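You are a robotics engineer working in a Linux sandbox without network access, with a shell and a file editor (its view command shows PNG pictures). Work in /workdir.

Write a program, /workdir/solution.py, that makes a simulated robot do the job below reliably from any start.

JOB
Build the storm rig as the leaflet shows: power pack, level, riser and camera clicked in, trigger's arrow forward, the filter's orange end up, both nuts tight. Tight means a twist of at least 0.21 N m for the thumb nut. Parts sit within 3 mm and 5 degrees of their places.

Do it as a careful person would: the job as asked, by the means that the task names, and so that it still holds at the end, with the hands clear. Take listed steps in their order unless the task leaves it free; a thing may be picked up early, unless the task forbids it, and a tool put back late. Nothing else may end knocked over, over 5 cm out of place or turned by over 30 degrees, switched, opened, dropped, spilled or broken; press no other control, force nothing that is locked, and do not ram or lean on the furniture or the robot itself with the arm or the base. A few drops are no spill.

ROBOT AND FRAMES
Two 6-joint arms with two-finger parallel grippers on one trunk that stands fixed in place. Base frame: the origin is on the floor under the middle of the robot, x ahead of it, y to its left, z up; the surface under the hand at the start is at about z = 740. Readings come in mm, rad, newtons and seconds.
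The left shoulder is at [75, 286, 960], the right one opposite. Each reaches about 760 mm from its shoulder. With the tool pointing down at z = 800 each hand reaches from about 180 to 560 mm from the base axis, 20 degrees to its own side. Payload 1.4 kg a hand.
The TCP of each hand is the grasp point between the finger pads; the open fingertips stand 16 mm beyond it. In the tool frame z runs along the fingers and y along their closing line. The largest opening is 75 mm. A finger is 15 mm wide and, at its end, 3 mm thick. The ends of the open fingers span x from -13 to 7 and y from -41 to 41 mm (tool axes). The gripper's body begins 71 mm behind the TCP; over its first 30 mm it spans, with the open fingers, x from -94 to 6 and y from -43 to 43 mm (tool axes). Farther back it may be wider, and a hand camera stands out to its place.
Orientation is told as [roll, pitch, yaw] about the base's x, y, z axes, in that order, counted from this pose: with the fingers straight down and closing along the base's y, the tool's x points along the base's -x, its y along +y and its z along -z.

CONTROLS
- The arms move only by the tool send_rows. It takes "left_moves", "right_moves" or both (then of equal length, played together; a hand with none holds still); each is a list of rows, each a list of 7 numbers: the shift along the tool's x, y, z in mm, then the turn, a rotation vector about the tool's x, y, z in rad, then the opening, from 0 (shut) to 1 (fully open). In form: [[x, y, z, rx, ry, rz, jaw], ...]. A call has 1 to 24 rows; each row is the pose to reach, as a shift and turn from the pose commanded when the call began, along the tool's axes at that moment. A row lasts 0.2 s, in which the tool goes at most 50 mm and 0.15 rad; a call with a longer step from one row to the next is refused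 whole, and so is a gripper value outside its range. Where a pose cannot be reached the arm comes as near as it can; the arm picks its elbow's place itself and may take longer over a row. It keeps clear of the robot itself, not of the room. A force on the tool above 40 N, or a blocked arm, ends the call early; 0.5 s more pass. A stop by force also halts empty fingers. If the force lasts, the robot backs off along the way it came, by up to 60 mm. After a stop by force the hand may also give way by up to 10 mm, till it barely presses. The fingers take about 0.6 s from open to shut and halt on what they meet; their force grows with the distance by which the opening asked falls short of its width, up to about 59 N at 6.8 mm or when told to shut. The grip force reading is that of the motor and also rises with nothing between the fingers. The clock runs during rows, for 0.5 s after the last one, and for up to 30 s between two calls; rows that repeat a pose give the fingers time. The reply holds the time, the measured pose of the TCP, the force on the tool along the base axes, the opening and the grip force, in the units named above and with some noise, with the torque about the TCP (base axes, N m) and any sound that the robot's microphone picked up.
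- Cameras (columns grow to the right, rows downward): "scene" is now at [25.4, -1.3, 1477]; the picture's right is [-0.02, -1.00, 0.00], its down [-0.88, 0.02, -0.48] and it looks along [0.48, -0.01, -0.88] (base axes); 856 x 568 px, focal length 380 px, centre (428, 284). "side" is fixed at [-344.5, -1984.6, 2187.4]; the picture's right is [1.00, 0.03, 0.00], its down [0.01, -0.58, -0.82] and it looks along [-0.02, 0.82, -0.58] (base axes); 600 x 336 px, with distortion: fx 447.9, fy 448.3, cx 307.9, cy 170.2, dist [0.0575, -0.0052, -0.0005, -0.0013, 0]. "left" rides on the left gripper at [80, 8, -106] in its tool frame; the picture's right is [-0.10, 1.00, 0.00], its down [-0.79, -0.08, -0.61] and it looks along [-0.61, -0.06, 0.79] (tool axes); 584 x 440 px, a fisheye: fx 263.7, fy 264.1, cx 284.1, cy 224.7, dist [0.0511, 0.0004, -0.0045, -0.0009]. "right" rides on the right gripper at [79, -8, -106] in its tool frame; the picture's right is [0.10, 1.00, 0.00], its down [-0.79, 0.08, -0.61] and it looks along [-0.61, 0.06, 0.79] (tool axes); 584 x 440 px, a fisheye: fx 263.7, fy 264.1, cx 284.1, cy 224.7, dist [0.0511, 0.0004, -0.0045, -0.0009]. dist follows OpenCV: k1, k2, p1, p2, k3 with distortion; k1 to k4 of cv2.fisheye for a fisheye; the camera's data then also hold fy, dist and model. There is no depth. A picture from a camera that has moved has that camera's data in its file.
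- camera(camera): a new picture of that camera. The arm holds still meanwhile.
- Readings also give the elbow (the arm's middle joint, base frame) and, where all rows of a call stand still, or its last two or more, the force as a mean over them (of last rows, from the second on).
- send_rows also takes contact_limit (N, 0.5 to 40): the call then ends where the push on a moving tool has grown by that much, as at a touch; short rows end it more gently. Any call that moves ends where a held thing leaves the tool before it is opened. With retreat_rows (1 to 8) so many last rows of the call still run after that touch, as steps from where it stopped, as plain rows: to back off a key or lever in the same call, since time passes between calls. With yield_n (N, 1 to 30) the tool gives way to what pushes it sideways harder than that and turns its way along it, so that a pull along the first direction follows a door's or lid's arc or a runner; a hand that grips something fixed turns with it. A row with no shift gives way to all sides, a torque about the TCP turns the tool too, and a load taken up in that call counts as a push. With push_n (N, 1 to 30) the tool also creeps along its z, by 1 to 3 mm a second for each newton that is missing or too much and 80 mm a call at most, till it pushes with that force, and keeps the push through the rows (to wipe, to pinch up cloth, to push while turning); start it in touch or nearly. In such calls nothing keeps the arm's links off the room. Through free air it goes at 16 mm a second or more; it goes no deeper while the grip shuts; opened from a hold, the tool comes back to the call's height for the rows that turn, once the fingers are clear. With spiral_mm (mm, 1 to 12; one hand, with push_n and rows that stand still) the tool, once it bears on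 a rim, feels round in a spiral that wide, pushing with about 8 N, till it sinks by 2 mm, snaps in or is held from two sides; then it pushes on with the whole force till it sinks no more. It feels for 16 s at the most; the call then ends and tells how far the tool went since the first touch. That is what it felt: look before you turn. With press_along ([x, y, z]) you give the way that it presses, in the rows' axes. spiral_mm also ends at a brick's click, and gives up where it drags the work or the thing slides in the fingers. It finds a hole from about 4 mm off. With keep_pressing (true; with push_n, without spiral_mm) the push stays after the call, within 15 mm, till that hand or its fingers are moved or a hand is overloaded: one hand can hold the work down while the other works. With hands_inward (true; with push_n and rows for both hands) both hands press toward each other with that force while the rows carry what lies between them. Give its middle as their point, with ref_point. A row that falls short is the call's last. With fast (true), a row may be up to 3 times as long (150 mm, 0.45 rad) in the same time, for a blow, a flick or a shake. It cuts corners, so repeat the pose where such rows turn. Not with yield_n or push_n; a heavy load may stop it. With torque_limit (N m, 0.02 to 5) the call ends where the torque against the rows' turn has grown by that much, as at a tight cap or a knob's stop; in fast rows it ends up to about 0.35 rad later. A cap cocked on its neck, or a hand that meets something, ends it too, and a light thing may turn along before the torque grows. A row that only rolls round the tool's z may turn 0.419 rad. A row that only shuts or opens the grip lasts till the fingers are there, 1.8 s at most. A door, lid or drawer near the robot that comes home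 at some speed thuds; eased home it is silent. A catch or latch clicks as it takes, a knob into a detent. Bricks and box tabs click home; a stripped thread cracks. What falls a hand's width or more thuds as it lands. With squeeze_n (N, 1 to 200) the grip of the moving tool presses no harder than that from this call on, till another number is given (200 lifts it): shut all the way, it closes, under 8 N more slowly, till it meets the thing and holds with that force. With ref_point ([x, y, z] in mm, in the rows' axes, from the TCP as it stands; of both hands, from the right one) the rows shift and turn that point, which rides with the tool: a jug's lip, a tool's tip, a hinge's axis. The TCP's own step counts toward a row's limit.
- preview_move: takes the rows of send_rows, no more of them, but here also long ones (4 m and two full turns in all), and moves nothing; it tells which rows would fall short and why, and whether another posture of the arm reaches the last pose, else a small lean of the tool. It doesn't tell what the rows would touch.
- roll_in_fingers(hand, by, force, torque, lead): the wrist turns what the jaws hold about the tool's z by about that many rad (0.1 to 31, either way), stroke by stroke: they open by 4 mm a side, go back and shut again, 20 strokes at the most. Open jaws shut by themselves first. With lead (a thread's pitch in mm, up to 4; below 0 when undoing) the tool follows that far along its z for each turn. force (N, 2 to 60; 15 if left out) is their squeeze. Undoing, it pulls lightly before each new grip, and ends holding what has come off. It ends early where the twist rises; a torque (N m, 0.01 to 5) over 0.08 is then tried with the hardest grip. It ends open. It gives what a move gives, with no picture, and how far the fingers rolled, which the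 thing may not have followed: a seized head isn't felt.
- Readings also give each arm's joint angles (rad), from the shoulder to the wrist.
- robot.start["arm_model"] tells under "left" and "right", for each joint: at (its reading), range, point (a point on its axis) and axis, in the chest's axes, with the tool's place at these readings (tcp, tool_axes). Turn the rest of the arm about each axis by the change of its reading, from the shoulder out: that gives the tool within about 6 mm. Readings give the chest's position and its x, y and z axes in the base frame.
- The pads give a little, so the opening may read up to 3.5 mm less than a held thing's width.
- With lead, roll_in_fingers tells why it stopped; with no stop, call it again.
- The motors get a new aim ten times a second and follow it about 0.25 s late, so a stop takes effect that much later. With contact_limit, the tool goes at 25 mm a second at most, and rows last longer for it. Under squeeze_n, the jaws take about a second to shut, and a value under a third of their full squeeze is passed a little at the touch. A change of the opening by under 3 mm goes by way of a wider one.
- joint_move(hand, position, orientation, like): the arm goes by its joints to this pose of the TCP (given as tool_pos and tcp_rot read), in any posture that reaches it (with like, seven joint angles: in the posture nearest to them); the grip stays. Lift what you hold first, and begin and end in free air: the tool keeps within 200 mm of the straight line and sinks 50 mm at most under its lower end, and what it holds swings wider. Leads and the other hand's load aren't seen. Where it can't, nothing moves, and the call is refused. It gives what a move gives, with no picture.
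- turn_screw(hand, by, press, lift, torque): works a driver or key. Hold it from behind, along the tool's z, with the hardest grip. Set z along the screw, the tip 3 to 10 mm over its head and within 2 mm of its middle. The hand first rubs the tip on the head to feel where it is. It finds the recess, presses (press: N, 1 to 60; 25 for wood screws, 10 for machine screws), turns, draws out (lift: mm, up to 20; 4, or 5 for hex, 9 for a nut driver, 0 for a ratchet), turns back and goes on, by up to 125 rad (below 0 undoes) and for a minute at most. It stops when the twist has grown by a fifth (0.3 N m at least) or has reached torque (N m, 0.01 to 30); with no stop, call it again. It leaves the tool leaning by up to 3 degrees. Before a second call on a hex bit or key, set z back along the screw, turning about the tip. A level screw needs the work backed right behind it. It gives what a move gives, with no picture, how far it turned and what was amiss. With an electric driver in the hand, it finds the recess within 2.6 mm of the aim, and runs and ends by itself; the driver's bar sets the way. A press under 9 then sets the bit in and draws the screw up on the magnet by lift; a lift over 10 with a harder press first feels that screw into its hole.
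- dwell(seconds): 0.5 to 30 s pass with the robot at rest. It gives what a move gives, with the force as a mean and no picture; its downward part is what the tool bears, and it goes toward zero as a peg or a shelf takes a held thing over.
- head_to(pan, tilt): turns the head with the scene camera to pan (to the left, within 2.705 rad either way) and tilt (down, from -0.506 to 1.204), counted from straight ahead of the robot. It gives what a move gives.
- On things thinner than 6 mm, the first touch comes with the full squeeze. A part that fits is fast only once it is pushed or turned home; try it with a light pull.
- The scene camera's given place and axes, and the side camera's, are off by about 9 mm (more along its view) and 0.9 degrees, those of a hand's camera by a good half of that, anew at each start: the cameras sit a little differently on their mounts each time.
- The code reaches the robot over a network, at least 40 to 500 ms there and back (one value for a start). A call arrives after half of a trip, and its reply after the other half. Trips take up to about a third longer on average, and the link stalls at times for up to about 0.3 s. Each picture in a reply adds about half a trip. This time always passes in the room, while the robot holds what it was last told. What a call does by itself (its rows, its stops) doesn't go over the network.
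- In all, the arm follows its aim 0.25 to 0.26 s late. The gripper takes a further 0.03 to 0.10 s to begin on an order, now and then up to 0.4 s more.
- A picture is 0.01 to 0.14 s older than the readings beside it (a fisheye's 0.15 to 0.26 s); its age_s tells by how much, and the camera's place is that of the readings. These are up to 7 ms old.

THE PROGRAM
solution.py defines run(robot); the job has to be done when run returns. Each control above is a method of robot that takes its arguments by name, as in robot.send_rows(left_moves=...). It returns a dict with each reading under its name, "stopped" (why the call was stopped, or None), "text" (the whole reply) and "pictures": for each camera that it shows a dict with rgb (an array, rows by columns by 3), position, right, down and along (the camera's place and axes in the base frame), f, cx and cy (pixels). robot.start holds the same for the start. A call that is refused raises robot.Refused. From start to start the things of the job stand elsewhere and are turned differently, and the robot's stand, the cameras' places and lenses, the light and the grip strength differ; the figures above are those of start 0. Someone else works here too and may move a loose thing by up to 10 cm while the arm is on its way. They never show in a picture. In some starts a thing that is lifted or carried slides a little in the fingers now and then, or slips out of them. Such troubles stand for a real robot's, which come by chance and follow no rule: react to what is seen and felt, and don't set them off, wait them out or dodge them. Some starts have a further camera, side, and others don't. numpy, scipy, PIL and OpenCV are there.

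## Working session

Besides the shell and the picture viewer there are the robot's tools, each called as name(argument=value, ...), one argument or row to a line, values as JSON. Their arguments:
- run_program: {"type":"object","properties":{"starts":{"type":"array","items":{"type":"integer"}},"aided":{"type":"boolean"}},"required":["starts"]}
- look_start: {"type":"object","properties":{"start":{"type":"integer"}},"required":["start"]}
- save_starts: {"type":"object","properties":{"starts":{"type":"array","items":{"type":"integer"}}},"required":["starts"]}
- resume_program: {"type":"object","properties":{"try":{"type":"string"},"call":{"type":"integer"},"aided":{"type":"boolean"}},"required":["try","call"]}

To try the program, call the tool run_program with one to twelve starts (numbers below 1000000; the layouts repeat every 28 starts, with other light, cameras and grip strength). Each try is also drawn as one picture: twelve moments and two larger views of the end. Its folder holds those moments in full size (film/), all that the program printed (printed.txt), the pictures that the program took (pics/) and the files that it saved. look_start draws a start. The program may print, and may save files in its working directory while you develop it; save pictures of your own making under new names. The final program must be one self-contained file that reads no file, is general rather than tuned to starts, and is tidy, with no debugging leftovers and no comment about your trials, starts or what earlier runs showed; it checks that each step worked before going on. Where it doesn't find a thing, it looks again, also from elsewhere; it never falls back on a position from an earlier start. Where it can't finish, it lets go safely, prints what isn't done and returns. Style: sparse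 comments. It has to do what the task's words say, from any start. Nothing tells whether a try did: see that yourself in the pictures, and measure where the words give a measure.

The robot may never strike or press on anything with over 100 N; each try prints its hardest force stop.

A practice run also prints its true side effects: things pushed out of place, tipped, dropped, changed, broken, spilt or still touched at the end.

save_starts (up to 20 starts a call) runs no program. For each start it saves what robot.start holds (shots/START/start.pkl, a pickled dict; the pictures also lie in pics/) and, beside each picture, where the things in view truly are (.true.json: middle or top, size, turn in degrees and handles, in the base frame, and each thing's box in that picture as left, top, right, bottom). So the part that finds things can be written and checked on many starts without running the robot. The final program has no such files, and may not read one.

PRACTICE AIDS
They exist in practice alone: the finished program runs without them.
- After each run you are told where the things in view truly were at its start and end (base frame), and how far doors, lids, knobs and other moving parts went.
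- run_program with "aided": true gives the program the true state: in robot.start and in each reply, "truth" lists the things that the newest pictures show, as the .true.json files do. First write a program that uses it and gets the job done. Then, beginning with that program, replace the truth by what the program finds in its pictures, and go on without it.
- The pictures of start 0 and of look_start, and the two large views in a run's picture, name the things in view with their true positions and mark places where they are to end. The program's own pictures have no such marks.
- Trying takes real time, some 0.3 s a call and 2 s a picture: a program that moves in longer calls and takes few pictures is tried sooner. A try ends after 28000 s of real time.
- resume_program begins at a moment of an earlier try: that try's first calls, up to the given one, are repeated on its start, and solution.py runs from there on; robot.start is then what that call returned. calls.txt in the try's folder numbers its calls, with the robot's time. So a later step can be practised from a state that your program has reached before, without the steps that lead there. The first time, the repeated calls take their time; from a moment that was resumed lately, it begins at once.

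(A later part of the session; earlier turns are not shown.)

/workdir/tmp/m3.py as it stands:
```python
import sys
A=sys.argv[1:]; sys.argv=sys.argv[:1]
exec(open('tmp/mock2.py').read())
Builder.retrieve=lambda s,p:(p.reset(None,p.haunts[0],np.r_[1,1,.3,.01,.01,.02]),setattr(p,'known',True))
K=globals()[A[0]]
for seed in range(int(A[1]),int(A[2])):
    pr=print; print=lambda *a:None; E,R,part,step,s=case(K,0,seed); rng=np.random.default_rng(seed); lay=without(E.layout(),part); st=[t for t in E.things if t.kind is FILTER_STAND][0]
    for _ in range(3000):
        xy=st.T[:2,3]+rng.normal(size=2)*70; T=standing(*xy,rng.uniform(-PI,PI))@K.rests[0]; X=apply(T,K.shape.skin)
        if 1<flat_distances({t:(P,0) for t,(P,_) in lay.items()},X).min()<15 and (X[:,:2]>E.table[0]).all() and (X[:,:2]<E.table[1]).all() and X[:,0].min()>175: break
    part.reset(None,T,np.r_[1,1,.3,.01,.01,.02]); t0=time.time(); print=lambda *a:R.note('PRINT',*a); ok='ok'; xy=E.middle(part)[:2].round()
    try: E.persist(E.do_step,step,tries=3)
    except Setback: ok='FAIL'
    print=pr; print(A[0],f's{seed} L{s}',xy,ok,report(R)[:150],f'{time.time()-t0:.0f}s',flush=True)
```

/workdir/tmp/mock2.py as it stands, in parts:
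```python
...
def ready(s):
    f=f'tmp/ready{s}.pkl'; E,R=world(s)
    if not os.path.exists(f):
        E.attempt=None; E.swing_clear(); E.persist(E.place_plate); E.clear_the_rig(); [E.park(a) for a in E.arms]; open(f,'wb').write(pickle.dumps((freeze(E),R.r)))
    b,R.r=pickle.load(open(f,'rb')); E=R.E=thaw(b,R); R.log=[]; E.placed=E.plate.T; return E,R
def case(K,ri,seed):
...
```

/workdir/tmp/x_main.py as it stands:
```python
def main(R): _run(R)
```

```bash
cd /workdir && sed -i 's/E.placed=E.plate.T; return E,R/E.placed=E.plate.T; E.vain_searches=Counter(); return E,R/' tmp/mock2.py && (python tmp/m3.py DARK_FILTER 7 12 > tmp/o1.txt 2>&1 &  python tmp/m3.py TALL_FILTER 8 16 > tmp/o2.txt 2>&1; wait); cat tmp/o1.txt tmp/o2.txt; cat mk.py; cat rec.py | head -80
```

```text
DARK_FILTER s7 L6 [ 533. -474.] ok DRAGfilt r180[7] !the right arm cannot reach there. r180[9] !the right arm cannot reach there. PASSl3 5s
DARK_FILTER s8 L2 [ 545. -375.] ok r163[10] PASSl10 3s
DARK_FILTER s9 L16 [ 398. -587.] ok r180[10] PASSl10 3s
DARK_FILTER s10 L5 [ 355. -609.] ok r163[9] PASSl9 3s
DARK_FILTER s11 L13 [ 551. -573.] ok r148[12] PASSl12 3s
TALL_FILTER s8 L2 [ 545. -375.] ok r180[9] !the right arm cannot reach there. r163[11] PASSl11 6s
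TALL_FILTER s9 L16 [ 349. -370.] ok r180[8] PASSl8 3s
TALL_FILTER s10 L5 [ 357. -681.] ok r163[10] PASSl10 3s
TALL_FILTER s11 L13 [ 355. -370.] ok r180[8] PASSl8 2s
TALL_FILTER s12 L19 [ 435. -567.] ok r163[8] PASSl8 2s
TALL_FILTER s13 L14 [ 621. -422.] ok DRAGfilt r148[12] PASSl12 3s
TALL_FILTER s14 L2 [ 570. -507.] ok r163[9] !the right arm cannot reach there. PASSl5 3s
TALL_FILTER s15 L2 [ 582. -443.] ok r163[10] PASSl10 3s
"""python mk.py [devfile] -> solution.py = src + recorder + devfile"""
import sys,glob
s=''.join(open(f).read() for f in sorted(glob.glob('src/*.py'))).rstrip()+'\n'
if len(sys.argv)>1:
    s+=open('rec.py').read()+open(sys.argv[1]).read()
open('solution.py','w').write(s)


import sys, pickle, time, traceback, base64, zlib, io
np.set_printoptions(precision=1,suppress=True,linewidth=200)
class Rec:
    def __init__(s,robot): s.r=robot; s.start=robot.start; s.Refused=robot.Refused; s.log=[('start',{},s.strip(robot.start),0)]; s.t0=time.process_time(); s.last=robot.start; s.n=0
    def strip(s,r): return {**r,'pictures':{k:{a:b for a,b in p.items() if a!='rgb'} for k,p in r.get('pictures',{}).items()}}
    def __getattr__(s,name):
        def f(**kw):
            try: r=getattr(s.r,name)(**kw)
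            except s.Refused as e: s.log.append((name,kw,{'refused':str(e)},time.process_time()-s.t0)); raise
            s.n+=1; s.log.append((name,kw,s.strip(r),time.process_time()-s.t0)); s.last={**s.last,**r}; return r
        return f
    def note(s,*a): s.log.append(('note',{},tuple(list(x) if isinstance(x,list) else x for x in a),time.process_time()-s.t0))
_run=run
def run(robot):
    R=Rec(robot); globals()['print']=lambda *a:R.note('PRINT',*a)
    try: main(R)
    except Exception: R.note('CRASH',traceback.format_exc()[-900:] if not isinstance(sys.exc_info()[1],Setback) else sys.exc_info()[1].args)
    finally:
        del globals()['print']; pickle.dump(R.log,open('calls.pkl','wb'))
        print('cpu %.0f calls %d'%(time.process_time()-R.t0,R.n),[str(l[2])[:200] for l in R.log if l[0]=='note' and l[2][0] not in('mark','state')][-1:])
KINDS={k.name:k for k in (PLATE,LEVEL,PACK,WEIGHT,RISER,CAMERA,TRIGGER,HOLDER,DARK_FILTER,TALL_FILTER,POST,ROOF,NUT)}
ALLK={**KINDS,**{k.name:k for k in (FILTER_STAND,POST_STAND,LEAFLET)}}
class _P(pickle.Pickler):
    def persistent_id(s,o):
        if isinstance(o,Kind): return 'K'+o.name
        if isinstance(o,Shape): return 'S'+[n for n,k in ALLK.items() if k.shape is o][0]
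        if type(o).__name__ in('Rec','Still','Mock'): return 'R'
        if isinstance(o,type) and o.__name__ in ('Seat','Builder','Belief','Arm','Frame','Thing','Kinematics','Grip','Way'): return 'C'+o.__name__
def freeze(E):
    f=io.BytesIO(); _P(f).dump(E); return zlib.compress(f.getvalue())
def thaw(b,R=None):
    u=pickle.Unpickler.__new__(_U); u.__init__(io.BytesIO(zlib.decompress(b))); u.R=R; E=u.load()
    if isinstance(E,Builder) and getattr(E,'placed',None) is None: E.placed=E.plate.T
    if isinstance(E,Builder) and not hasattr(E,'tries'): E.tries=Counter()
    return E
class _U(pickle.Unpickler):
    def persistent_load(s,p): return s.R if p=='R' else ALLK[p[1:]] if p[0]=='K' else ALLK[p[1:]].shape if p[0]=='S' else globals()[p[1:]]
Arm.aim=np.eye(4); Thing.fallen=False; Thing.misses=0; Thing.haunts=[]; Arm.failures=0; Arm.sure=True
def _short(t): return t.kind.name.split()[-1][:4] if isinstance(t,Thing) else 'F'
if not hasattr(Eyes,'note'):
    Eyes.note=lambda s,*a: s.robot.note(*a) if hasattr(s.robot,'note') else None
    _fit0,_track0,_look0,_find0,_pic0=Eyes.fit,Eyes.track,Eyes.look,Eyes.find,Eyes.picture
    TR=[]
    def _fit(s,m,M,S,turns=None):
        f=_fit0(s,m,M,S,turns); sh=untwist(inv(M)@f.M); s.lastfit=f'{f.merit:.2f}/{sh@np.linalg.solve(S,sh):.0f}'; return f
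    def _track(s,v,t,*a,**k):
        s.lastfit=''; x=_track0(s,v,t,*a,**k)
        if s.lastfit: TR.append({True:'',False:'!',None:'?'}[x]+_short(t)+s.lastfit)
        return x
    def _find(s,v,t,*a,**k):
        T=t.T; was=t.known; x=_find0(s,v,t,*a,**k)
        if x and was: TR.append(f'FOUND {_short(t)} {norm(T[:3,3]-t.T[:3,3]):.0f}mm {np.degrees(gap(T,t.T)[1]):.0f}deg')
        elif not was: TR.append(('+' if x else '-')+_short(t))
        return x
    def _pic(s,arm=None):
        if isinstance(s.robot,Rec): s.note('state',freeze(s))
        return _pic0(s,arm)
    def _wrap(f,tag):
        def g(s,*a,**k):
            TR.clear(); x=f(s,*a,**k); s.note(tag,' '.join(TR)); return x
        return g
    Eyes.fit,Eyes.track,Eyes.find,Eyes.picture=_fit,_track,_find,_pic
    Eyes.look,Eyes.survey=_wrap(Eyes.look,'look'),_wrap(Eyes.survey,'survey')
    _do0=Builder.do_step
    def _do(s,step):
        if isinstance(s.robot,Rec): s.note('mark',step,s.robot.n,freeze(s))
        return _do0(s,step)
    Builder.do_step=_do
    Skills.see_held=_wrap(Skills.see_held,'held')
def from_truth(E,truth,sd=6):
    T={}
    for t in truth: T.setdefault(t['name'],[]).append(t)
    for th in E.things:
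        k=th.kind
        if k in IN_STANDS:
            ms=[t for kk,_ in IN_STANDS[k] for t in T.get(kk.name,[])]
            if ms: th.reset(None,standing(*np.mean([m['centre'][:2] for m in ms],0),-PI/2),on_table(sd,.05)); th.known=True
        elif th.parent is None and T.get(k.name):
```

```bash
cd /workdir && rm -rf src_034 && cp -r src src_034 && python mk.py tmp/x_main.py && python tmp/lint.py
```

```text
arity passed.add((a, b))
unused: ['EX', 'measure']
long lines: 21 164
```

run_program(
  starts=[67,69,71,72,73,74,76,77,78,79,80,82],
  aided=true,
)

```text
start 67: the program ran to its end; ended at 1623 s after 759 calls; force stops 0; side effects: none; picture: runs/034_start67/film.png
truly, at the start (base frame, mm): ground plate middle [421.0, -90.0, 760.0], turned -87.0 degrees; lightning trigger middle [276.0, -405.0, 755.0], turned 147.0 degrees; filter holder middle [322.0, -495.0, 781.0], turned -55.0 degrees; square dark filter middle [414.0, -480.0, 782.0], turned -90.0 degrees; tall graduated filter middle [455.0, -480.0, 795.0], turned -90.0 degrees; round weight middle [621.0, 128.0, 748.0], turned -52.0 degrees; round weight middle [474.0, 126.0, 748.0], turned 139.0 degrees; roof post middle [505.0, 320.0, 847.0], turned -90.0 degrees; roof post middle [505.0, 250.0, 847.0], turned -90.0 degrees; rain roof middle [357.0, 314.0, 752.0], turned 104.0 degrees; camera riser middle [270.0, -299.0, 766.0], turned 57.0 degrees; power pack middle [574.0, -88.0, 760.0], turned 175.0 degrees; bubble level middle [627.0, -244.0, 750.0], turned -145.0 degrees; silver camera middle [408.0, -327.0, 788.0], turned 42.0 degrees; thumb nut middle [273.0, 28.0, 747.0], turned -113.0 degrees; thumb nut middle [268.0, -133.0, 747.0], turned 70.0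 degrees
truly, at the end (base frame, mm): ground plate middle [377.0, -25.0, 760.0], turned -76.0 degrees; lightning trigger middle [384.0, -23.0, 901.0], turned -77.0 degrees; filter holder middle [295.0, -45.0, 838.0], turned -76.0 degrees; square dark filter middle [296.0, -45.0, 838.0], turned 104.0 degrees; tall graduated filter middle [288.0, -47.0, 850.0], turned 104.0 degrees; round weight middle [448.0, -102.0, 757.0], turned -42.0 degrees; round weight middle [405.0, 76.0, 757.0], turned 91.0 degrees; roof post middle [380.0, -124.0, 851.0], turned -168.0 degrees; roof post middle [334.0, 65.0, 851.0], turned -168.0 degrees; rain roof middle [357.0, -30.0, 947.0], turned 104.0 degrees; camera riser middle [369.0, -29.0, 775.0], turned -76.0 degrees; power pack middle [433.0, -11.0, 769.0], turned -76.0 degrees; bubble level middle [335.0, -126.0, 759.0], turned -72.0 degrees; silver camera middle [351.0, -31.0, 843.0], turned -76.0 degrees; thumb nut middle [334.0, 65.0, 945.0], turned -160.0 degrees; thumb nut middle [380.0, -124.0, 945.0], turned -134.0 degrees
cpu 177 calls 759 ["('PRINT', 'The storm rig is built.')"]

start 69: the program ran to its end; ended at 1346 s after 541 calls; force stops 0; side effects: none; picture: runs/034_start69/film.png
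truly, at the start (base frame, mm): ground plate middle [451.0, -112.0, 760.0], turned -91.0 degrees; lightning trigger middle [365.0, -369.0, 755.0], turned -58.0 degrees; filter holder middle [389.0, -455.0, 781.0], turned -139.0 degrees; square dark filter middle [464.0, -480.0, 782.0], turned -90.0 degrees; tall graduated filter middle [505.0, -480.0, 795.0], turned -90.0 degrees; round weight middle [407.0, 414.0, 748.0], turned 121.0 degrees; round weight middle [624.0, -47.0, 748.0], turned -72.0 degrees; roof post middle [555.0, 320.0, 847.0], turned -90.0 degrees; roof post middle [555.0, 250.0, 847.0], turned -90.0 degrees; rain roof middle [377.0, 155.0, 752.0], turned -10.0 degrees; camera riser middle [307.0, -270.0, 766.0], turned -114.0 degrees; power pack middle [625.0, -363.0, 760.0], turned -27.0 degrees; bubble level middle [348.0, -531.0, 750.0], turned -22.0 degrees; silver camera middle [482.0, -331.0, 788.0], turned -102.0 degrees; thumb nut middle [325.0, -95.0, 747.0], turned 170.0 degrees; thumb nut middle [281.0, -394.0, 747.0], turned -18.0 degrees
truly, at the end (base frame, mm): ground plate middle [346.0, -36.0, 760.0], turned -90.0 degrees; lightning trigger middle [353.0, -37.0, 901.0], turned -91.0 degrees; filter holder middle [262.0, -36.0, 838.0], turned -90.0 degrees; square dark filter middle [263.0, -36.0, 838.0], turned 90.0 degrees; tall graduated filter middle [505.0, -480.0, 795.0], turned -90.0 degrees; round weight middle [398.0, 56.0, 757.0], turned 112.0 degrees; round weight middle [397.0, -128.0, 757.0], turned -95.0 degrees; roof post middle [555.0, 320.0, 847.0], turned -90.0 degrees; roof post middle [555.0, 250.0, 847.0], turned -90.0 degrees; rain roof middle [372.0, 245.0, 752.0], turned -96.0 degrees; camera riser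 middle [338.0, -38.0, 775.0], turned -90.0 degrees; power pack middle [404.0, -37.0, 769.0], turned 90.0 degrees; bubble level middle [282.0, -124.0, 759.0], turned -169.0 degrees; silver camera middle [320.0, -36.0, 843.0], turned -90.0 degrees; thumb nut middle [408.0, -618.0, 747.0], turned 72.0 degrees; thumb nut middle [281.0, -394.0, 747.0], turned -18.0 degrees
cpu 284 calls 541 ["('PRINT', 'Not done: square dark filter, tall graduated filter, roof post, roof post, rain roof, thumb nut, thumb nut.')"]

start 71: the program ran to its end; ended at 2061 s after 696 calls; force stops 0; side effects: none; picture: runs/034_start71/film.png
truly, at the start (base frame, mm): ground plate middle [455.0, -100.0, 760.0], turned -90.0 degrees; lightning trigger middle [308.0, -349.0, 755.0], turned -61.0 degrees; filter holder middle [569.0, -434.0, 781.0], turned -40.0 degrees; square dark filter middle [464.0, -480.0, 782.0], turned -90.0 degrees; tall graduated filter middle [505.0, -480.0, 795.0], turned -90.0 degrees; round weight middle [561.0, 422.0, 748.0], turned 33.0 degrees; round weight middle [630.0, -148.0, 748.0], turned 116.0 degrees; roof post middle [555.0, 320.0, 847.0], turned -90.0 degrees; roof post middle [555.0, 250.0, 847.0], turned -90.0 degrees; rain roof middle [420.0, 197.0, 752.0], turned 106.0 degrees; camera riser middle [390.0, -528.0, 766.0], turned -146.0 degrees; power pack middle [627.0, 43.0, 760.0], turned -164.0 degrees; bubble level middle [308.0, -112.0, 750.0], turned 72.0 degrees; silver camera middle [419.0, -355.0, 788.0], turned 96.0 degrees; thumb nut middle [305.0, -270.0, 747.0], turned 97.0 degrees; thumb nut middle [307.0, 11.0, 747.0], turned -53.0 degrees
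truly, at the end (base frame, mm): ground plate middle [343.0, -110.0, 760.0], turned -89.0 degrees; lightning trigger middle [207.0, -112.0, 835.0], turned -89.0 degrees; filter holder middle [162.0, -157.0, 87.0], turned 175.0 degrees; square dark filter middle [162.0, -158.0, 87.0], turned -5.0 degrees; tall graduated filter middle [162.0, -149.0, 100.0], turned -5.0 degrees; round weight middle [393.0, -17.0, 757.0], turned -22.0 degrees; round weight middle [397.0, -201.0, 757.0], turned 65.0 degrees; roof post middle [555.0, 320.0, 847.0], turned -90.0 degrees; roof post middle [555.0, 250.0, 847.0], turned -90.0 degrees; rain roof middle [420.0, 197.0, 752.0], turned 106.0 degrees; camera riser middle [335.0, -112.0, 775.0], turned -89.0 degrees; power pack middle [401.0, -109.0, 769.0], turned 91.0 degrees; bubble level middle [280.0, -198.0, 759.0], turned 22.0 degrees; silver camera middle [267.0, -111.0, 803.0], turned -89.0 degrees; thumb nut middle [549.0, -259.0, 747.0], turned 138.0 degrees; thumb nut middle [341.0, 394.0, 747.0], turned -149.0 degrees
cpu 569 calls 696 ["('PRINT', 'Not done: tall graduated filter, roof post, roof post, rain roof, thumb nut, thumb nut.')"]

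start 72: the program ran to its end; ended at 2083 s after 813 calls; force stops 0; side effects: none; picture: runs/034_start72/film.png
truly, at the start (base frame, mm): ground plate middle [359.0, -117.0, 760.0], turned -90.0 degrees; lightning trigger middle [505.0, -459.0, 755.0], turned 55.0 degrees; filter holder middle [357.0, -587.0, 781.0], turned 4.0 degrees; square dark filter middle [364.0, -480.0, 782.0], turned -90.0 degrees; tall graduated filter middle [405.0, -480.0, 795.0], turned -90.0 degrees; round weight middle [448.0, 172.0, 748.0], turned -117.0 degrees; round weight middle [506.0, 76.0, 748.0], turned 159.0 degrees; roof post middle [455.0, 320.0, 847.0], turned -90.0 degrees; roof post middle [455.0, 250.0, 847.0], turned -90.0 degrees; rain roof middle [281.0, 266.0, 752.0], turned 76.0 degrees; camera riser middle [476.0, -364.0, 766.0], turned -41.0 degrees; power pack middle [514.0, -23.0, 760.0], turned -108.0 degrees; bubble level middle [230.0, -207.0, 750.0], turned -31.0 degrees; silver camera middle [304.0, -329.0, 788.0], turned 11.0 degrees; thumb nut middle [207.0, -136.0, 747.0], turned -41.0 degrees; thumb nut middle [523.0, -209.0, 747.0], turned 64.0 degrees
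truly, at the end (base frame, mm): ground plate middle [321.0, -57.0, 760.0], turned -76.0 degrees; lightning trigger middle [328.0, -55.0, 901.0], turned -76.0 degrees; filter holder middle [240.0, -78.0, 838.0], turned -76.0 degrees; square dark filter middle [241.0, -78.0, 838.0], turned 104.0 degrees; tall graduated filter middle [232.0, -80.0, 850.0], turned 104.0 degrees; round weight middle [349.0, 45.0, 757.0], turned 158.0 degrees; round weight middle [394.0, -133.0, 757.0], turned 176.0 degrees; roof post middle [278.0, 32.0, 851.0], turned -167.0 degrees; roof post middle [326.0, -156.0, 851.0], turned -168.0 degrees; rain roof middle [303.0, -63.0, 947.0], turned 104.0 degrees; camera riser middle [314.0, -61.0, 775.0], turned -76.0 degrees; power pack middle [377.0, -43.0, 769.0], turned -76.0 degrees; bubble level middle [281.0, -158.0, 759.0], turned -75.0 degrees; silver camera middle [296.0, -64.0, 843.0], turned -76.0 degrees; thumb nut middle [278.0, 32.0, 945.0], turned -34.0 degrees; thumb nut middle [326.0, -156.0, 945.0], turned -96.0 degrees
cpu 205 calls 813 ["('PRINT', 'The storm rig is built.')"]

start 73: the program ran to its end; ended at 1667 s after 710 calls; force stops 0; side effects: none; picture: runs/034_start73/film.png
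truly, at the start (base frame, mm): ground plate middle [463.0, -132.0, 760.0], turned -98.0 degrees; lightning trigger middle [362.0, -385.0, 755.0], turned 22.0 degrees; filter holder middle [698.0, -578.0, 781.0], turned -67.0 degrees; square dark filter middle [514.0, -530.0, 782.0], turned -90.0 degrees; tall graduated filter middle [555.0, -530.0, 795.0], turned -90.0 degrees; round weight middle [656.0, -65.0, 748.0], turned -161.0 degrees; round weight middle [611.0, 63.0, 748.0], turned 27.0 degrees; roof post middle [605.0, 270.0, 847.0], turned -90.0 degrees; roof post middle [605.0, 200.0, 847.0], turned -90.0 degrees; rain roof middle [480.0, 274.0, 752.0], turned -97.0 degrees; camera riser middle [435.0, -566.0, 766.0], turned 177.0 degrees; power pack middle [654.0, -306.0, 760.0], turned -7.0 degrees; bubble level middle [408.0, -457.0, 750.0], turned -166.0 degrees; silver camera middle [510.0, -372.0, 788.0], turned 85.0 degrees; thumb nut middle [441.0, 63.0, 747.0], turned 176.0 degrees; thumb nut middle [328.0, -129.0, 747.0], turned 103.0 degrees
truly, at the end (base frame, mm): ground plate middle [394.0, 1.0, 760.0], turned -90.0 degrees; lightning trigger middle [402.0, 1.0, 901.0], turned -90.0 degrees; filter holder middle [311.0, 1.0, 838.0], turned -90.0 degrees; square dark filter middle [312.0, 0.0, 838.0], turned 90.0 degrees; tall graduated filter middle [303.0, 1.0, 850.0], turned 90.0 degrees; round weight middle [447.0, -92.0, 757.0], turned -78.0 degrees; round weight middle [446.0, 93.0, 757.0], turned -47.0 degrees; roof post middle [375.0, -96.0, 851.0], turned 178.0 degrees; roof post middle [374.0, 97.0, 851.0], turned 178.0 degrees; rain roof middle [374.0, 0.0, 947.0], turned 90.0 degrees; camera riser middle [386.0, -1.0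, 775.0], turned -90.0 degrees; power pack middle [452.0, 1.0, 769.0], turned 90.0 degrees; bubble level middle [331.0, -88.0, 759.0], turned -78.0 degrees; silver camera middle [368.0, 1.0, 843.0], turned -90.0 degrees; thumb nut middle [374.0, 97.0, 945.0], turned -10.0 degrees; thumb nut middle [375.0, -96.0, 945.0], turned 86.0 degrees
cpu 136 calls 710 ["('PRINT', 'The storm rig is built.')"]

start 74: the program ran to its end; ended at 1602 s after 724 calls; force stops 0; side effects: none; picture: runs/034_start74/film.png
truly, at the start (base frame, mm): ground plate middle [401.0, -171.0, 760.0], turned -67.0 degrees; lightning trigger middle [519.0, -430.0, 755.0], turned 4.0 degrees; filter holder middle [368.0, -619.0, 781.0], turned 11.0 degrees; square dark filter middle [414.0, -530.0, 782.0], turned -90.0 degrees; tall graduated filter middle [455.0, -530.0, 795.0], turned -90.0 degrees; round weight middle [603.0, -145.0, 748.0], turned -169.0 degrees; round weight middle [612.0, 230.0, 748.0], turned -164.0 degrees; roof post middle [505.0, 270.0, 847.0], turned -90.0 degrees; roof post middle [505.0, 200.0, 847.0], turned -90.0 degrees; rain roof middle [355.0, 223.0, 752.0], turned -2.0 degrees; camera riser middle [282.0, -377.0, 766.0], turned 47.0 degrees; power pack middle [605.0, -278.0, 760.0], turned 160.0 degrees; bubble level middle [285.0, 65.0, 750.0], turned 165.0 degrees; silver camera middle [413.0, -415.0, 788.0], turned -9.0 degrees; thumb nut middle [540.0, 66.0, 747.0], turned 172.0 degrees; thumb nut middle [345.0, 71.0, 747.0], turned -20.0 degrees
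truly, at the end (base frame, mm): ground plate middle [345.0, -110.0, 760.0], turned -76.0 degrees; lightning trigger middle [352.0, -109.0, 901.0], turned -76.0 degrees; filter holder middle [263.0, -130.0, 838.0], turned -76.0 degrees; square dark filter middle [264.0, -130.0, 838.0], turned 104.0 degrees; tall graduated filter middle [255.0, -132.0, 850.0], turned 104.0 degrees; round weight middle [418.0, -186.0, 757.0], turned -77.0 degrees; round weight middle [373.0, -8.0, 757.0], turned 140.0 degrees; roof post middle [302.0, -21.0, 851.0], turned -168.0 degrees; roof post middle [349.0, -209.0, 851.0], turned -168.0 degrees; rain roof middle [325.0, -115.0, 947.0], turned -75.0 degrees; camera riser middle [337.0, -114.0, 775.0], turned -76.0 degrees; power pack middle [401.0, -96.0, 769.0], turned -75.0 degrees; bubble level middle [304.0, -211.0, 759.0], turned 155.0 degrees; silver camera middle [319.0, -116.0, 843.0], turned -76.0 degrees; thumb nut middle [302.0, -21.0, 945.0], turned 137.0 degrees; thumb nut middle [349.0, -209.0, 945.0], turned -158.0 degrees
cpu 142 calls 724 ["('PRINT', 'Not done: thumb nut.')"]

start 76: the program ran to its end; ended at 1468 s after 544 calls; force stops 0; side effects: rig grad on the floor; picture: runs/034_start76/film.png
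truly, at the start (base frame, mm): ground plate middle [405.0, 0.0, 760.0], turned -90.0 degrees; lightning trigger middle [624.0, -148.0, 755.0], turned 80.0 degrees; filter holder middle [387.0, -513.0, 781.0], turned 41.0 degrees; square dark filter middle [414.0, -380.0, 782.0], turned -90.0 degrees; tall graduated filter middle [455.0, -380.0, 795.0], turned -90.0 degrees; round weight middle [719.0, 203.0, 748.0], turned -7.0 degrees; round weight middle [559.0, 110.0, 748.0], turned 173.0 degrees; roof post middle [505.0, 420.0, 847.0], turned -90.0 degrees; roof post middle [505.0, 350.0, 847.0], turned -90.0 degrees; rain roof middle [339.0, 290.0, 752.0], turned -106.0 degrees; camera riser middle [413.0, -225.0, 766.0], turned 133.0 degrees; power pack middle [564.0, -29.0, 760.0], turned 48.0 degrees; bubble level middle [256.0, -158.0, 750.0], turned 36.0 degrees; silver camera middle [559.0, -271.0, 788.0], turned 169.0 degrees; thumb nut middle [272.0, 85.0, 747.0], turned 84.0 degrees; thumb nut middle [242.0, -33.0, 747.0], turned 38.0 degrees
truly, at the end (base frame, mm): ground plate middle [405.0, 0.0, 760.0], turned -90.0 degrees; lightning trigger middle [413.0, 0.0, 901.0], turned -86.0 degrees; filter holder middle [321.0, -1.0, 838.0], turned -90.0 degrees; square dark filter middle [323.0, -1.0, 838.0], turned 90.0 degrees; tall graduated filter middle [168.0, -395.0, 1.0], turned 119.0 degrees; round weight middle [456.0, -92.0, 757.0], turned 12.0 degrees; round weight middle [456.0, 92.0, 757.0], turned 83.0 degrees; roof post middle [505.0, 420.0, 847.0], turned -90.0 degrees; roof post middle [505.0, 350.0, 847.0], turned -90.0 degrees; rain roof middle [322.0, 362.0, 752.0], turned -106.0 degrees; camera riser middle [397.0, -2.0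, 775.0], turned -90.0 degrees; power pack middle [463.0, 0.0, 769.0], turned 90.0 degrees; bubble level middle [341.0, -88.0, 759.0], turned 53.0 degrees; silver camera middle [379.0, 0.0, 843.0], turned -90.0 degrees; thumb nut middle [281.0, -436.0, 747.0], turned -173.0 degrees; thumb nut middle [291.0, -295.0, 747.0], turned -8.0 degrees
cpu 364 calls 544 ["('PRINT', 'Not done: tall graduated filter, roof post, roof post, rain roof, thumb nut, thumb nut.')"]

start 77: the program ran to its end; ended at 1682 s after 744 calls; force stops 0; side effects: none; picture: runs/034_start77/film.png
truly, at the start (base frame, mm): ground plate middle [359.0, -130.0, 760.0], turned -92.0 degrees; lightning trigger middle [201.0, -315.0, 755.0], turned -31.0 degrees; filter holder middle [241.0, -569.0, 781.0], turned -96.0 degrees; square dark filter middle [364.0, -530.0, 782.0], turned -90.0 degrees; tall graduated filter middle [405.0, -530.0, 795.0], turned -90.0 degrees; round weight middle [644.0, 190.0, 748.0], turned -95.0 degrees; round weight middle [475.0, 55.0, 748.0], turned -105.0 degrees; roof post middle [455.0, 270.0, 847.0], turned -90.0 degrees; roof post middle [455.0, 200.0, 847.0], turned -90.0 degrees; rain roof middle [299.0, 221.0, 752.0], turned -107.0 degrees; camera riser middle [333.0, -334.0, 766.0], turned 180.0 degrees; power pack middle [513.0, -67.0, 760.0], turned 143.0 degrees; bubble level middle [261.0, -339.0, 750.0], turned 91.0 degrees; silver camera middle [492.0, -378.0, 788.0], turned 156.0 degrees; thumb nut middle [236.0, 13.0, 747.0], turned -68.0 degrees; thumb nut middle [226.0, -170.0, 747.0], turned 111.0 degrees
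truly, at the end (base frame, mm): ground plate middle [351.0, -123.0, 760.0], turned -74.0 degrees; lightning trigger middle [360.0, -121.0, 901.0], turned -74.0 degrees; filter holder middle [271.0, -147.0, 838.0], turned -73.0 degrees; square dark filter middle [272.0, -147.0, 838.0], turned -73.0 degrees; tall graduated filter middle [264.0, -150.0, 850.0], turned 107.0 degrees; round weight middle [426.0, -197.0, 757.0], turned -139.0 degrees; round weight middle [376.0, -20.0, 757.0], turned -27.0 degrees; roof post middle [305.0, -35.0, 851.0], turned -166.0 degrees; roof post middle [359.0, -222.0, 851.0], turned -166.0 degrees; rain roof middle [332.0, -129.0, 947.0], turned -73.0 degrees; camera riser middle [344.0, -127.0, 775.0], turned -74.0 degrees; bubble level middle [314.0, -225.0, 759.0], turned -144.0 degrees; silver camera middle [326.0, -130.0, 843.0], turned -73.0 degrees; thumb nut middle [359.0, -222.0, 945.0], turned 91.0 degrees; thumb nut middle [305.0, -35.0, 945.0], turned 128.0 degrees
cpu 161 calls 744 ["('PRINT', 'The storm rig is built.')"]

start 78: the program ran to its end; ended at 1662 s after 762 calls; force stops 1, the hardest at 47 N; side effects: none; picture: runs/034_start78/film.png
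truly, at the start (base frame, mm): ground plate middle [427.0, -275.0, 760.0], turned -97.0 degrees; lightning trigger middle [332.0, -648.0, 755.0], turned -120.0 degrees; filter holder middle [545.0, -636.0, 781.0], turned 114.0 degrees; square dark filter middle [414.0, -630.0, 782.0], turned -90.0 degrees; tall graduated filter middle [455.0, -630.0, 795.0], turned -90.0 degrees; round weight middle [506.0, 25.0, 748.0], turned 151.0 degrees; round weight middle [610.0, 186.0, 748.0], turned 135.0 degrees; roof post middle [505.0, 170.0, 847.0], turned -90.0 degrees; roof post middle [505.0, 100.0, 847.0], turned -90.0 degrees; rain roof middle [331.0, 95.0, 752.0], turned -100.0 degrees; camera riser middle [545.0, -494.0, 766.0], turned 161.0 degrees; power pack middle [261.0, -239.0, 760.0], turned -136.0 degrees; bubble level middle [570.0, -326.0, 750.0], turned 149.0 degrees; silver camera middle [408.0, -507.0, 788.0], turned 15.0 degrees; thumb nut middle [564.0, -92.0, 747.0], turned -103.0 degrees; thumb nut middle [293.0, -155.0, 747.0], turned -102.0 degrees
truly, at the end (base frame, mm): ground plate middle [300.0, -38.0, 760.0], turned -97.0 degrees; lightning trigger middle [307.0, -39.0, 901.0], turned -97.0 degrees; filter holder middle [217.0, -28.0, 838.0], turned -97.0 degrees; square dark filter middle [218.0, -28.0, 838.0], turned 84.0 degrees; tall graduated filter middle [209.0, -26.0, 850.0], turned 83.0 degrees; round weight middle [362.0, 47.0, 757.0], turned -112.0 degrees; round weight middle [341.0, -135.0, 757.0], turned 179.0 degrees; roof post middle [291.0, 61.0, 851.0], turned 172.0 degrees; roof post middle [269.0, -132.0, 851.0], turned 172.0 degrees; rain roof middle [280.0, -36.0, 947.0], turned -96.0 degrees; camera riser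 middle [292.0, -35.0, 775.0], turned 84.0 degrees; bubble level middle [226.0, -118.0, 759.0], turned -110.0 degrees; silver camera middle [274.0, -35.0, 843.0], turned -97.0 degrees; thumb nut middle [291.0, 61.0, 945.0], turned 162.0 degrees; thumb nut middle [269.0, -132.0, 945.0], turned 145.0 degrees
cpu 158 calls 762 ["('PRINT', 'The storm rig is built.')"]

start 79: the program ran to its end; ended at 1706 s after 744 calls; force stops 0; side effects: none; picture: runs/034_start79/film.png
truly, at the start (base frame, mm): ground plate middle [427.0, -69.0, 760.0], turned -87.0 degrees; lightning trigger middle [278.0, -424.0, 755.0], turned 151.0 degrees; filter holder middle [274.0, -511.0, 781.0], turned -104.0 degrees; square dark filter middle [414.0, -480.0, 782.0], turned -90.0 degrees; tall graduated filter middle [455.0, -480.0, 795.0], turned -90.0 degrees; round weight middle [593.0, 120.0, 748.0], turned -138.0 degrees; round weight middle [596.0, -129.0, 748.0], turned 51.0 degrees; roof post middle [505.0, 320.0, 847.0], turned -90.0 degrees; roof post middle [505.0, 250.0, 847.0], turned -90.0 degrees; rain roof middle [340.0, 265.0, 752.0], turned 16.0 degrees; camera riser middle [261.0, -234.0, 766.0], turned -46.0 degrees; power pack middle [525.0, -356.0, 760.0], turned 91.0 degrees; bubble level middle [265.0, -333.0, 750.0], turned -62.0 degrees; silver camera middle [399.0, -320.0, 788.0], turned 32.0 degrees; thumb nut middle [255.0, -61.0, 747.0], turned -8.0 degrees; thumb nut middle [240.0, -136.0, 747.0], turned 48.0 degrees
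truly, at the end (base frame, mm): ground plate middle [335.0, -35.0, 760.0], turned -74.0 degrees; lightning trigger middle [342.0, -33.0, 901.0], turned -75.0 degrees; filter holder middle [254.0, -58.0, 838.0], turned -74.0 degrees; square dark filter middle [256.0, -58.0, 838.0], turned 106.0 degrees; tall graduated filter middle [247.0, -60.0, 850.0], turned 106.0 degrees; round weight middle [360.0, 68.0, 757.0], turned -120.0 degrees; round weight middle [410.0, -109.0, 757.0], turned 81.0 degrees; roof post middle [342.0, -133.0, 851.0], turned -165.0 degrees; roof post middle [289.0, 53.0, 851.0], turned -166.0 degrees; rain roof middle [315.0, -40.0, 947.0], turned -74.0 degrees; camera riser middle [328.0, -39.0, 775.0], turned -74.0 degrees; power pack middle [391.0, -19.0, 769.0], turned 106.0 degrees; bubble level middle [298.0, -137.0, 759.0], turned 55.0 degrees; silver camera middle [310.0, -42.0, 843.0], turned -74.0 degrees; thumb nut middle [342.0, -133.0, 945.0], turned 173.0 degrees; thumb nut middle [290.0, 53.0, 945.0], turned 162.0 degrees
cpu 180 calls 744 ["('PRINT', 'The storm rig is built.')"]

start 80: the program ran to its end; ended at 1743 s after 861 calls; force stops 0; side effects: none; picture: runs/034_start80/film.png
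truly, at the start (base frame, mm): ground plate middle [419.0, -38.0, 760.0], turned -91.0 degrees; lightning trigger middle [388.0, -371.0, 755.0], turned -56.0 degrees; filter holder middle [377.0, -468.0, 781.0], turned -124.0 degrees; square dark filter middle [464.0, -430.0, 782.0], turned -90.0 degrees; tall graduated filter middle [505.0, -430.0, 795.0], turned -90.0 degrees; round weight middle [652.0, -49.0, 748.0], turned 64.0 degrees; round weight middle [712.0, 186.0, 748.0], turned -24.0 degrees; roof post middle [555.0, 370.0, 847.0], turned -90.0 degrees; roof post middle [555.0, 300.0, 847.0], turned -90.0 degrees; rain roof middle [381.0, 289.0, 752.0], turned 123.0 degrees; camera riser middle [403.0, -252.0, 766.0], turned 41.0 degrees; power pack middle [676.0, -391.0, 760.0], turned -2.0 degrees; bubble level middle [329.0, -213.0, 750.0], turned 72.0 degrees; silver camera middle [575.0, -268.0, 788.0], turned 35.0 degrees; thumb nut middle [370.0, 121.0, 747.0], turned -2.0 degrees; thumb nut middle [313.0, -418.0, 747.0], turned 180.0 degrees
truly, at the end (base frame, mm): ground plate middle [367.0, -72.0, 760.0], turned -76.0 degrees; lightning trigger middle [374.0, -71.0, 901.0], turned -76.0 degrees; filter holder middle [285.0, -93.0, 838.0], turned -76.0 degrees; square dark filter middle [286.0, -92.0, 838.0], turned 104.0 degrees; tall graduated filter middle [278.0, -95.0, 850.0], turned 104.0 degrees; round weight middle [395.0, 30.0, 757.0], turned 29.0 degrees; round weight middle [439.0, -149.0, 757.0], turned 13.0 degrees; roof post middle [371.0, -171.0, 851.0], turned -168.0 degrees; roof post middle [324.0, 17.0, 851.0], turned -168.0 degrees; rain roof middle [347.0, -78.0, 947.0], turned 104.0 degrees; camera riser middle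 [359.0, -76.0, 775.0], turned -76.0 degrees; power pack middle [423.0, -58.0, 769.0], turned 104.0 degrees; bubble level middle [326.0, -173.0, 759.0], turned 13.0 degrees; silver camera middle [341.0, -78.0, 843.0], turned -76.0 degrees; thumb nut middle [324.0, 17.0, 945.0], turned 116.0 degrees; thumb nut middle [371.0, -171.0, 945.0], turned 80.0 degrees
cpu 174 calls 861 ["('PRINT', 'The storm rig is built.')"]

start 82: the program ran to its end; ended at 2156 s after 890 calls; force stops 1, the hardest at 48 N; side effects: none; picture: runs/034_start82/film.png
truly, at the start (base frame, mm): ground plate middle [517.0, -157.0, 760.0], turned -87.0 degrees; lightning trigger middle [377.0, -445.0, 755.0], turned -172.0 degrees; filter holder middle [592.0, -645.0, 781.0], turned -134.0 degrees; square dark filter middle [514.0, -530.0, 782.0], turned -90.0 degrees; tall graduated filter middle [555.0, -530.0, 795.0], turned -90.0 degrees; round weight middle [710.0, 161.0, 748.0], turned 112.0 degrees; round weight middle [443.0, 40.0, 748.0], turned 129.0 degrees; roof post middle [605.0, 270.0, 847.0], turned -90.0 degrees; roof post middle [605.0, 200.0, 847.0], turned -90.0 degrees; rain roof middle [441.0, 216.0, 752.0], turned 28.0 degrees; camera riser middle [737.0, -513.0, 766.0], turned -23.0 degrees; power pack middle [370.0, -327.0, 760.0], turned -76.0 degrees; bubble level middle [340.0, 20.0, 750.0], turned 4.0 degrees; silver camera middle [548.0, -400.0, 788.0], turned -86.0 degrees; thumb nut middle [658.0, -51.0, 747.0], turned 44.0 degrees; thumb nut middle [361.0, -188.0, 747.0], turned 115.0 degrees
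truly, at the end (base frame, mm): ground plate middle [387.0, -143.0, 760.0], turned -86.0 degrees; lightning trigger middle [394.0, -142.0, 901.0], turned -85.0 degrees; filter holder middle [303.0, -148.0, 838.0], turned -86.0 degrees; square dark filter middle [304.0, -148.0, 838.0], turned 94.0 degrees; tall graduated filter middle [295.0, -148.0, 850.0], turned 94.0 degrees; round weight middle [444.0, -231.0, 757.0], turned 104.0 degrees; round weight middle [432.0, -48.0, 757.0], turned 132.0 degrees; roof post middle [605.0, 270.0, 847.0], turned -90.0 degrees; roof post middle [373.0, -241.0, 851.0], turned -178.0 degrees; rain roof middle [441.0, 216.0, 752.0], turned 28.0 degrees; camera riser middle [379.0, -145.0, 775.0], turned -86.0 degrees; power pack middle [444.0, -139.0, 769.0], turned 94.0 degrees; bubble level middle [329.0, -235.0, 759.0], turned -76.0 degrees; silver camera middle [361.0, -144.0, 843.0], turned -86.0 degrees; thumb nut middle [658.0, -51.0, 747.0], turned 44.0 degrees; thumb nut middle [365.0, -585.0, 747.0], turned -45.0 degrees
cpu 482 calls 890 ["('PRINT', 'Not done: roof post, rain roof, thumb nut, thumb nut.')"]
```

```bash
cd /workdir; python tmp/sd.py '034_*' 1 | cut -c1-2600
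```

```text
== 034_start67 aside-nut 84!left arm fell short of its way. aside-nut levelr50[3] >0 levelr0[1] packr30[1] weighl0[1] weighl38[2] riserr12[2] camerr0[0] triggr20[2] holder0[3] darkr10[2] gradr20[1] postl30[1] postl20[0] roofl20[0] nutr0[1] nutr0[2] >0 nutl0[1] 759!The storm rig is built.
== 034_start69 aside-roof aside-nut levelr0[1] packr25[10] >0 packr10[0] weighl0[1] weighr38[2] riserr0[1] camerr10[1] triggr20[0] holder10[1] darkr10[2] 320!square dark filter is not home. 332!there is no way to bring a square dark filter to 437!no square dark filter is in sight. 541!Stopped: too many setbacks. 541!Not done: square dark filter, tall graduated fil
== 034_start71 aside-nut aside-level 47!bubble level does not stand as expected. aside-level aside-nut levell20[1] packl50[2] weighl0[2] weighr38[2] riserr10[1] camerr12[1] triggr10[0] 287!lightning trigger is not home. triggl38[1] holder20[2] >0 holder10[1] darkr10[1] gradr10[1] 417!tall graduated filter is not home. gradl35[2] 484!tall graduated filter does not stand as expected 511!tall graduated filter is not home. gradr20[4] 593witness(-6,-0,3,-2,4,-0) 614witness(3,-0,0,0,-4,1) 639!tall graduated filter is not home. 694!no tall graduated filter is in sight. 694!Stopped: too many setbacks. 696!Not done: tall graduated filter, roof post, roof
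== 034_start72 aside-nut levelr0[1] packr50[2] weighl10[2] 124!round weight slipped out of fingers. weighr20[2] weighl30[2] riserr0[2] camerr0[0] triggr10[0] >0 triggr10[0] holder12[4] darkr10[1] 313!square dark filter slipped out of fingers. 326!there is no way to bring a square dark filter to drag-dark darkr180[10] flush 380PASSl 400witness(0,0,0,-0,-0,1) gradr10[1] postl30[0] postl10[0] roofl20[0] 511!rain roof slipped out of fingers. roofr38[1] nutl0[1] nutr38[8] >0 nutr0[1] 813!The storm rig is built.
== 034_start73 aside-nut levelr0[1] packr30[3] weighl30[2] weighr38[3] riserr10[1] camerr10[1] triggr0[0] >0 triggr20[0] holder62[13] >0 holder10[2] darkr20[2] gradr38[2] postl30[1] roofl30[0] nutr0[1] nutl0[1] 710!The storm rig is built.
== 034_start74 levelr0[1] packr38[1] weighl30[2] weighr44[3] riserr0[1] camerr0[0] triggr10[1] holder0[2] darkr10[2] gradr10[1] postl38[1] postl20[0] roofl0[1] >0 roofl30[1] nutr0[1] nutl0[2] 627!nut is not on its stud. 663!no thumb nut is in sight. 716!there is no room to turn nut. 724!Stopped: too many setbacks. 724!Not done: thumb nut.
== 034_start76 aside-nut levelr0[1] packr30[1] weighl0[2] weighl44[3] riserr0[1] 167!camera riser slipped out of fingers. riserr10[3] camerr10[1] triggr38[3] >0 triggr10[2] holder10[2] darkr10[2] gradr20[1] 342!tall graduated filter slipped out of fingers. 399!no tall graduated filter is in sight. 544!Stopped: too many setbacks. 544!Not done: tall graduated filter, roof post, roof
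== 034_start77 aside-nut levelr0[1] packl30[1] weighl0[1] weighl38[2] riserr0[1] camerr0[1] triggr25[7] >0 triggr10[0] holder0[1] darkr2[1] gradr9[1] 353!tall graduated filter is not home. gradl31[4] 379witness(8,0,-4,1,-2,0) postl38[2] 423!left arm cannot reach there. postr10[0] 449witness(-2,-0,0,0,0,2) postl20[0] roofl30[1] nutr0[1] nutl0[2] 744!The storm rig is built.
== 034_start78 aside-roof aside-nut aside-pack levelr30[2] packr0[0] weighl0[1] weighl20[2] riserr20[1] >0 riserr0[1] camerr10[1] >0 camerr10[1] triggr20[0] holder38[2] darkr20[2] gradr29[2] postl20[0] roofl20[0] 470!rain roof slipped out of fingers. roofl10[2] nutr0[2] nutr30[8] >0 nutl0[1] 762!The storm rig is built.
== 034_start79 aside-nut levelr0[1] packr0[0] weighl30[2] weighr30[2] riserr0[2] camerr0[0] triggr30[1] holder12[2] darkr10[2] gradr20[1] postl30[0] postl20[0] roofl20[0] 438!rain roof slipped out of fingers. roofl0[2] >0 roofl20[0] nutr0[1] nutl0[1] 744!The storm rig is built.
== 034_start80 aside-level levelr0[1] packr39[12] >0 packr0[0] weighr38[3] weighl48[11] >0 weighr20[2] riserr0[2] camerr20[2] triggr10[0] holder10[1] 298!filter holder slipped out of fingers. holder48[12] >0 holder10[1] darkr2[1] gradr10[1] postl38[1] postl30[0] roofl30[0] nutr0[1] 861!The storm rig is built.
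== 034_start82 aside-nut levelr0[1] packr0[0] weighr0[1] 119!round weight slipped out of fingers. weighl7[10] 144PASSr drag-weigh weighl48[13] >0 weighr0[2] aside-camer riserr56[12] >0 riserr0[1] camerr0[2] triggr10[0] holder54[11] >0 holder0[1] darkr20[2] gradr30[2] postl50[6] 464!roof post slipped out of fingers. postl50[6] postr70[7] 568!roof post does not stand as expected. postr55[8] 622!fingers did not get hold of roof post. 673!left arm was stopped on its way. 674!left arm fell short of its way. 750!no roof post is in sight. 890!Stopped: too many setbacks. 890!Not done: roof post, rain roof, thumb nut, thumb
```

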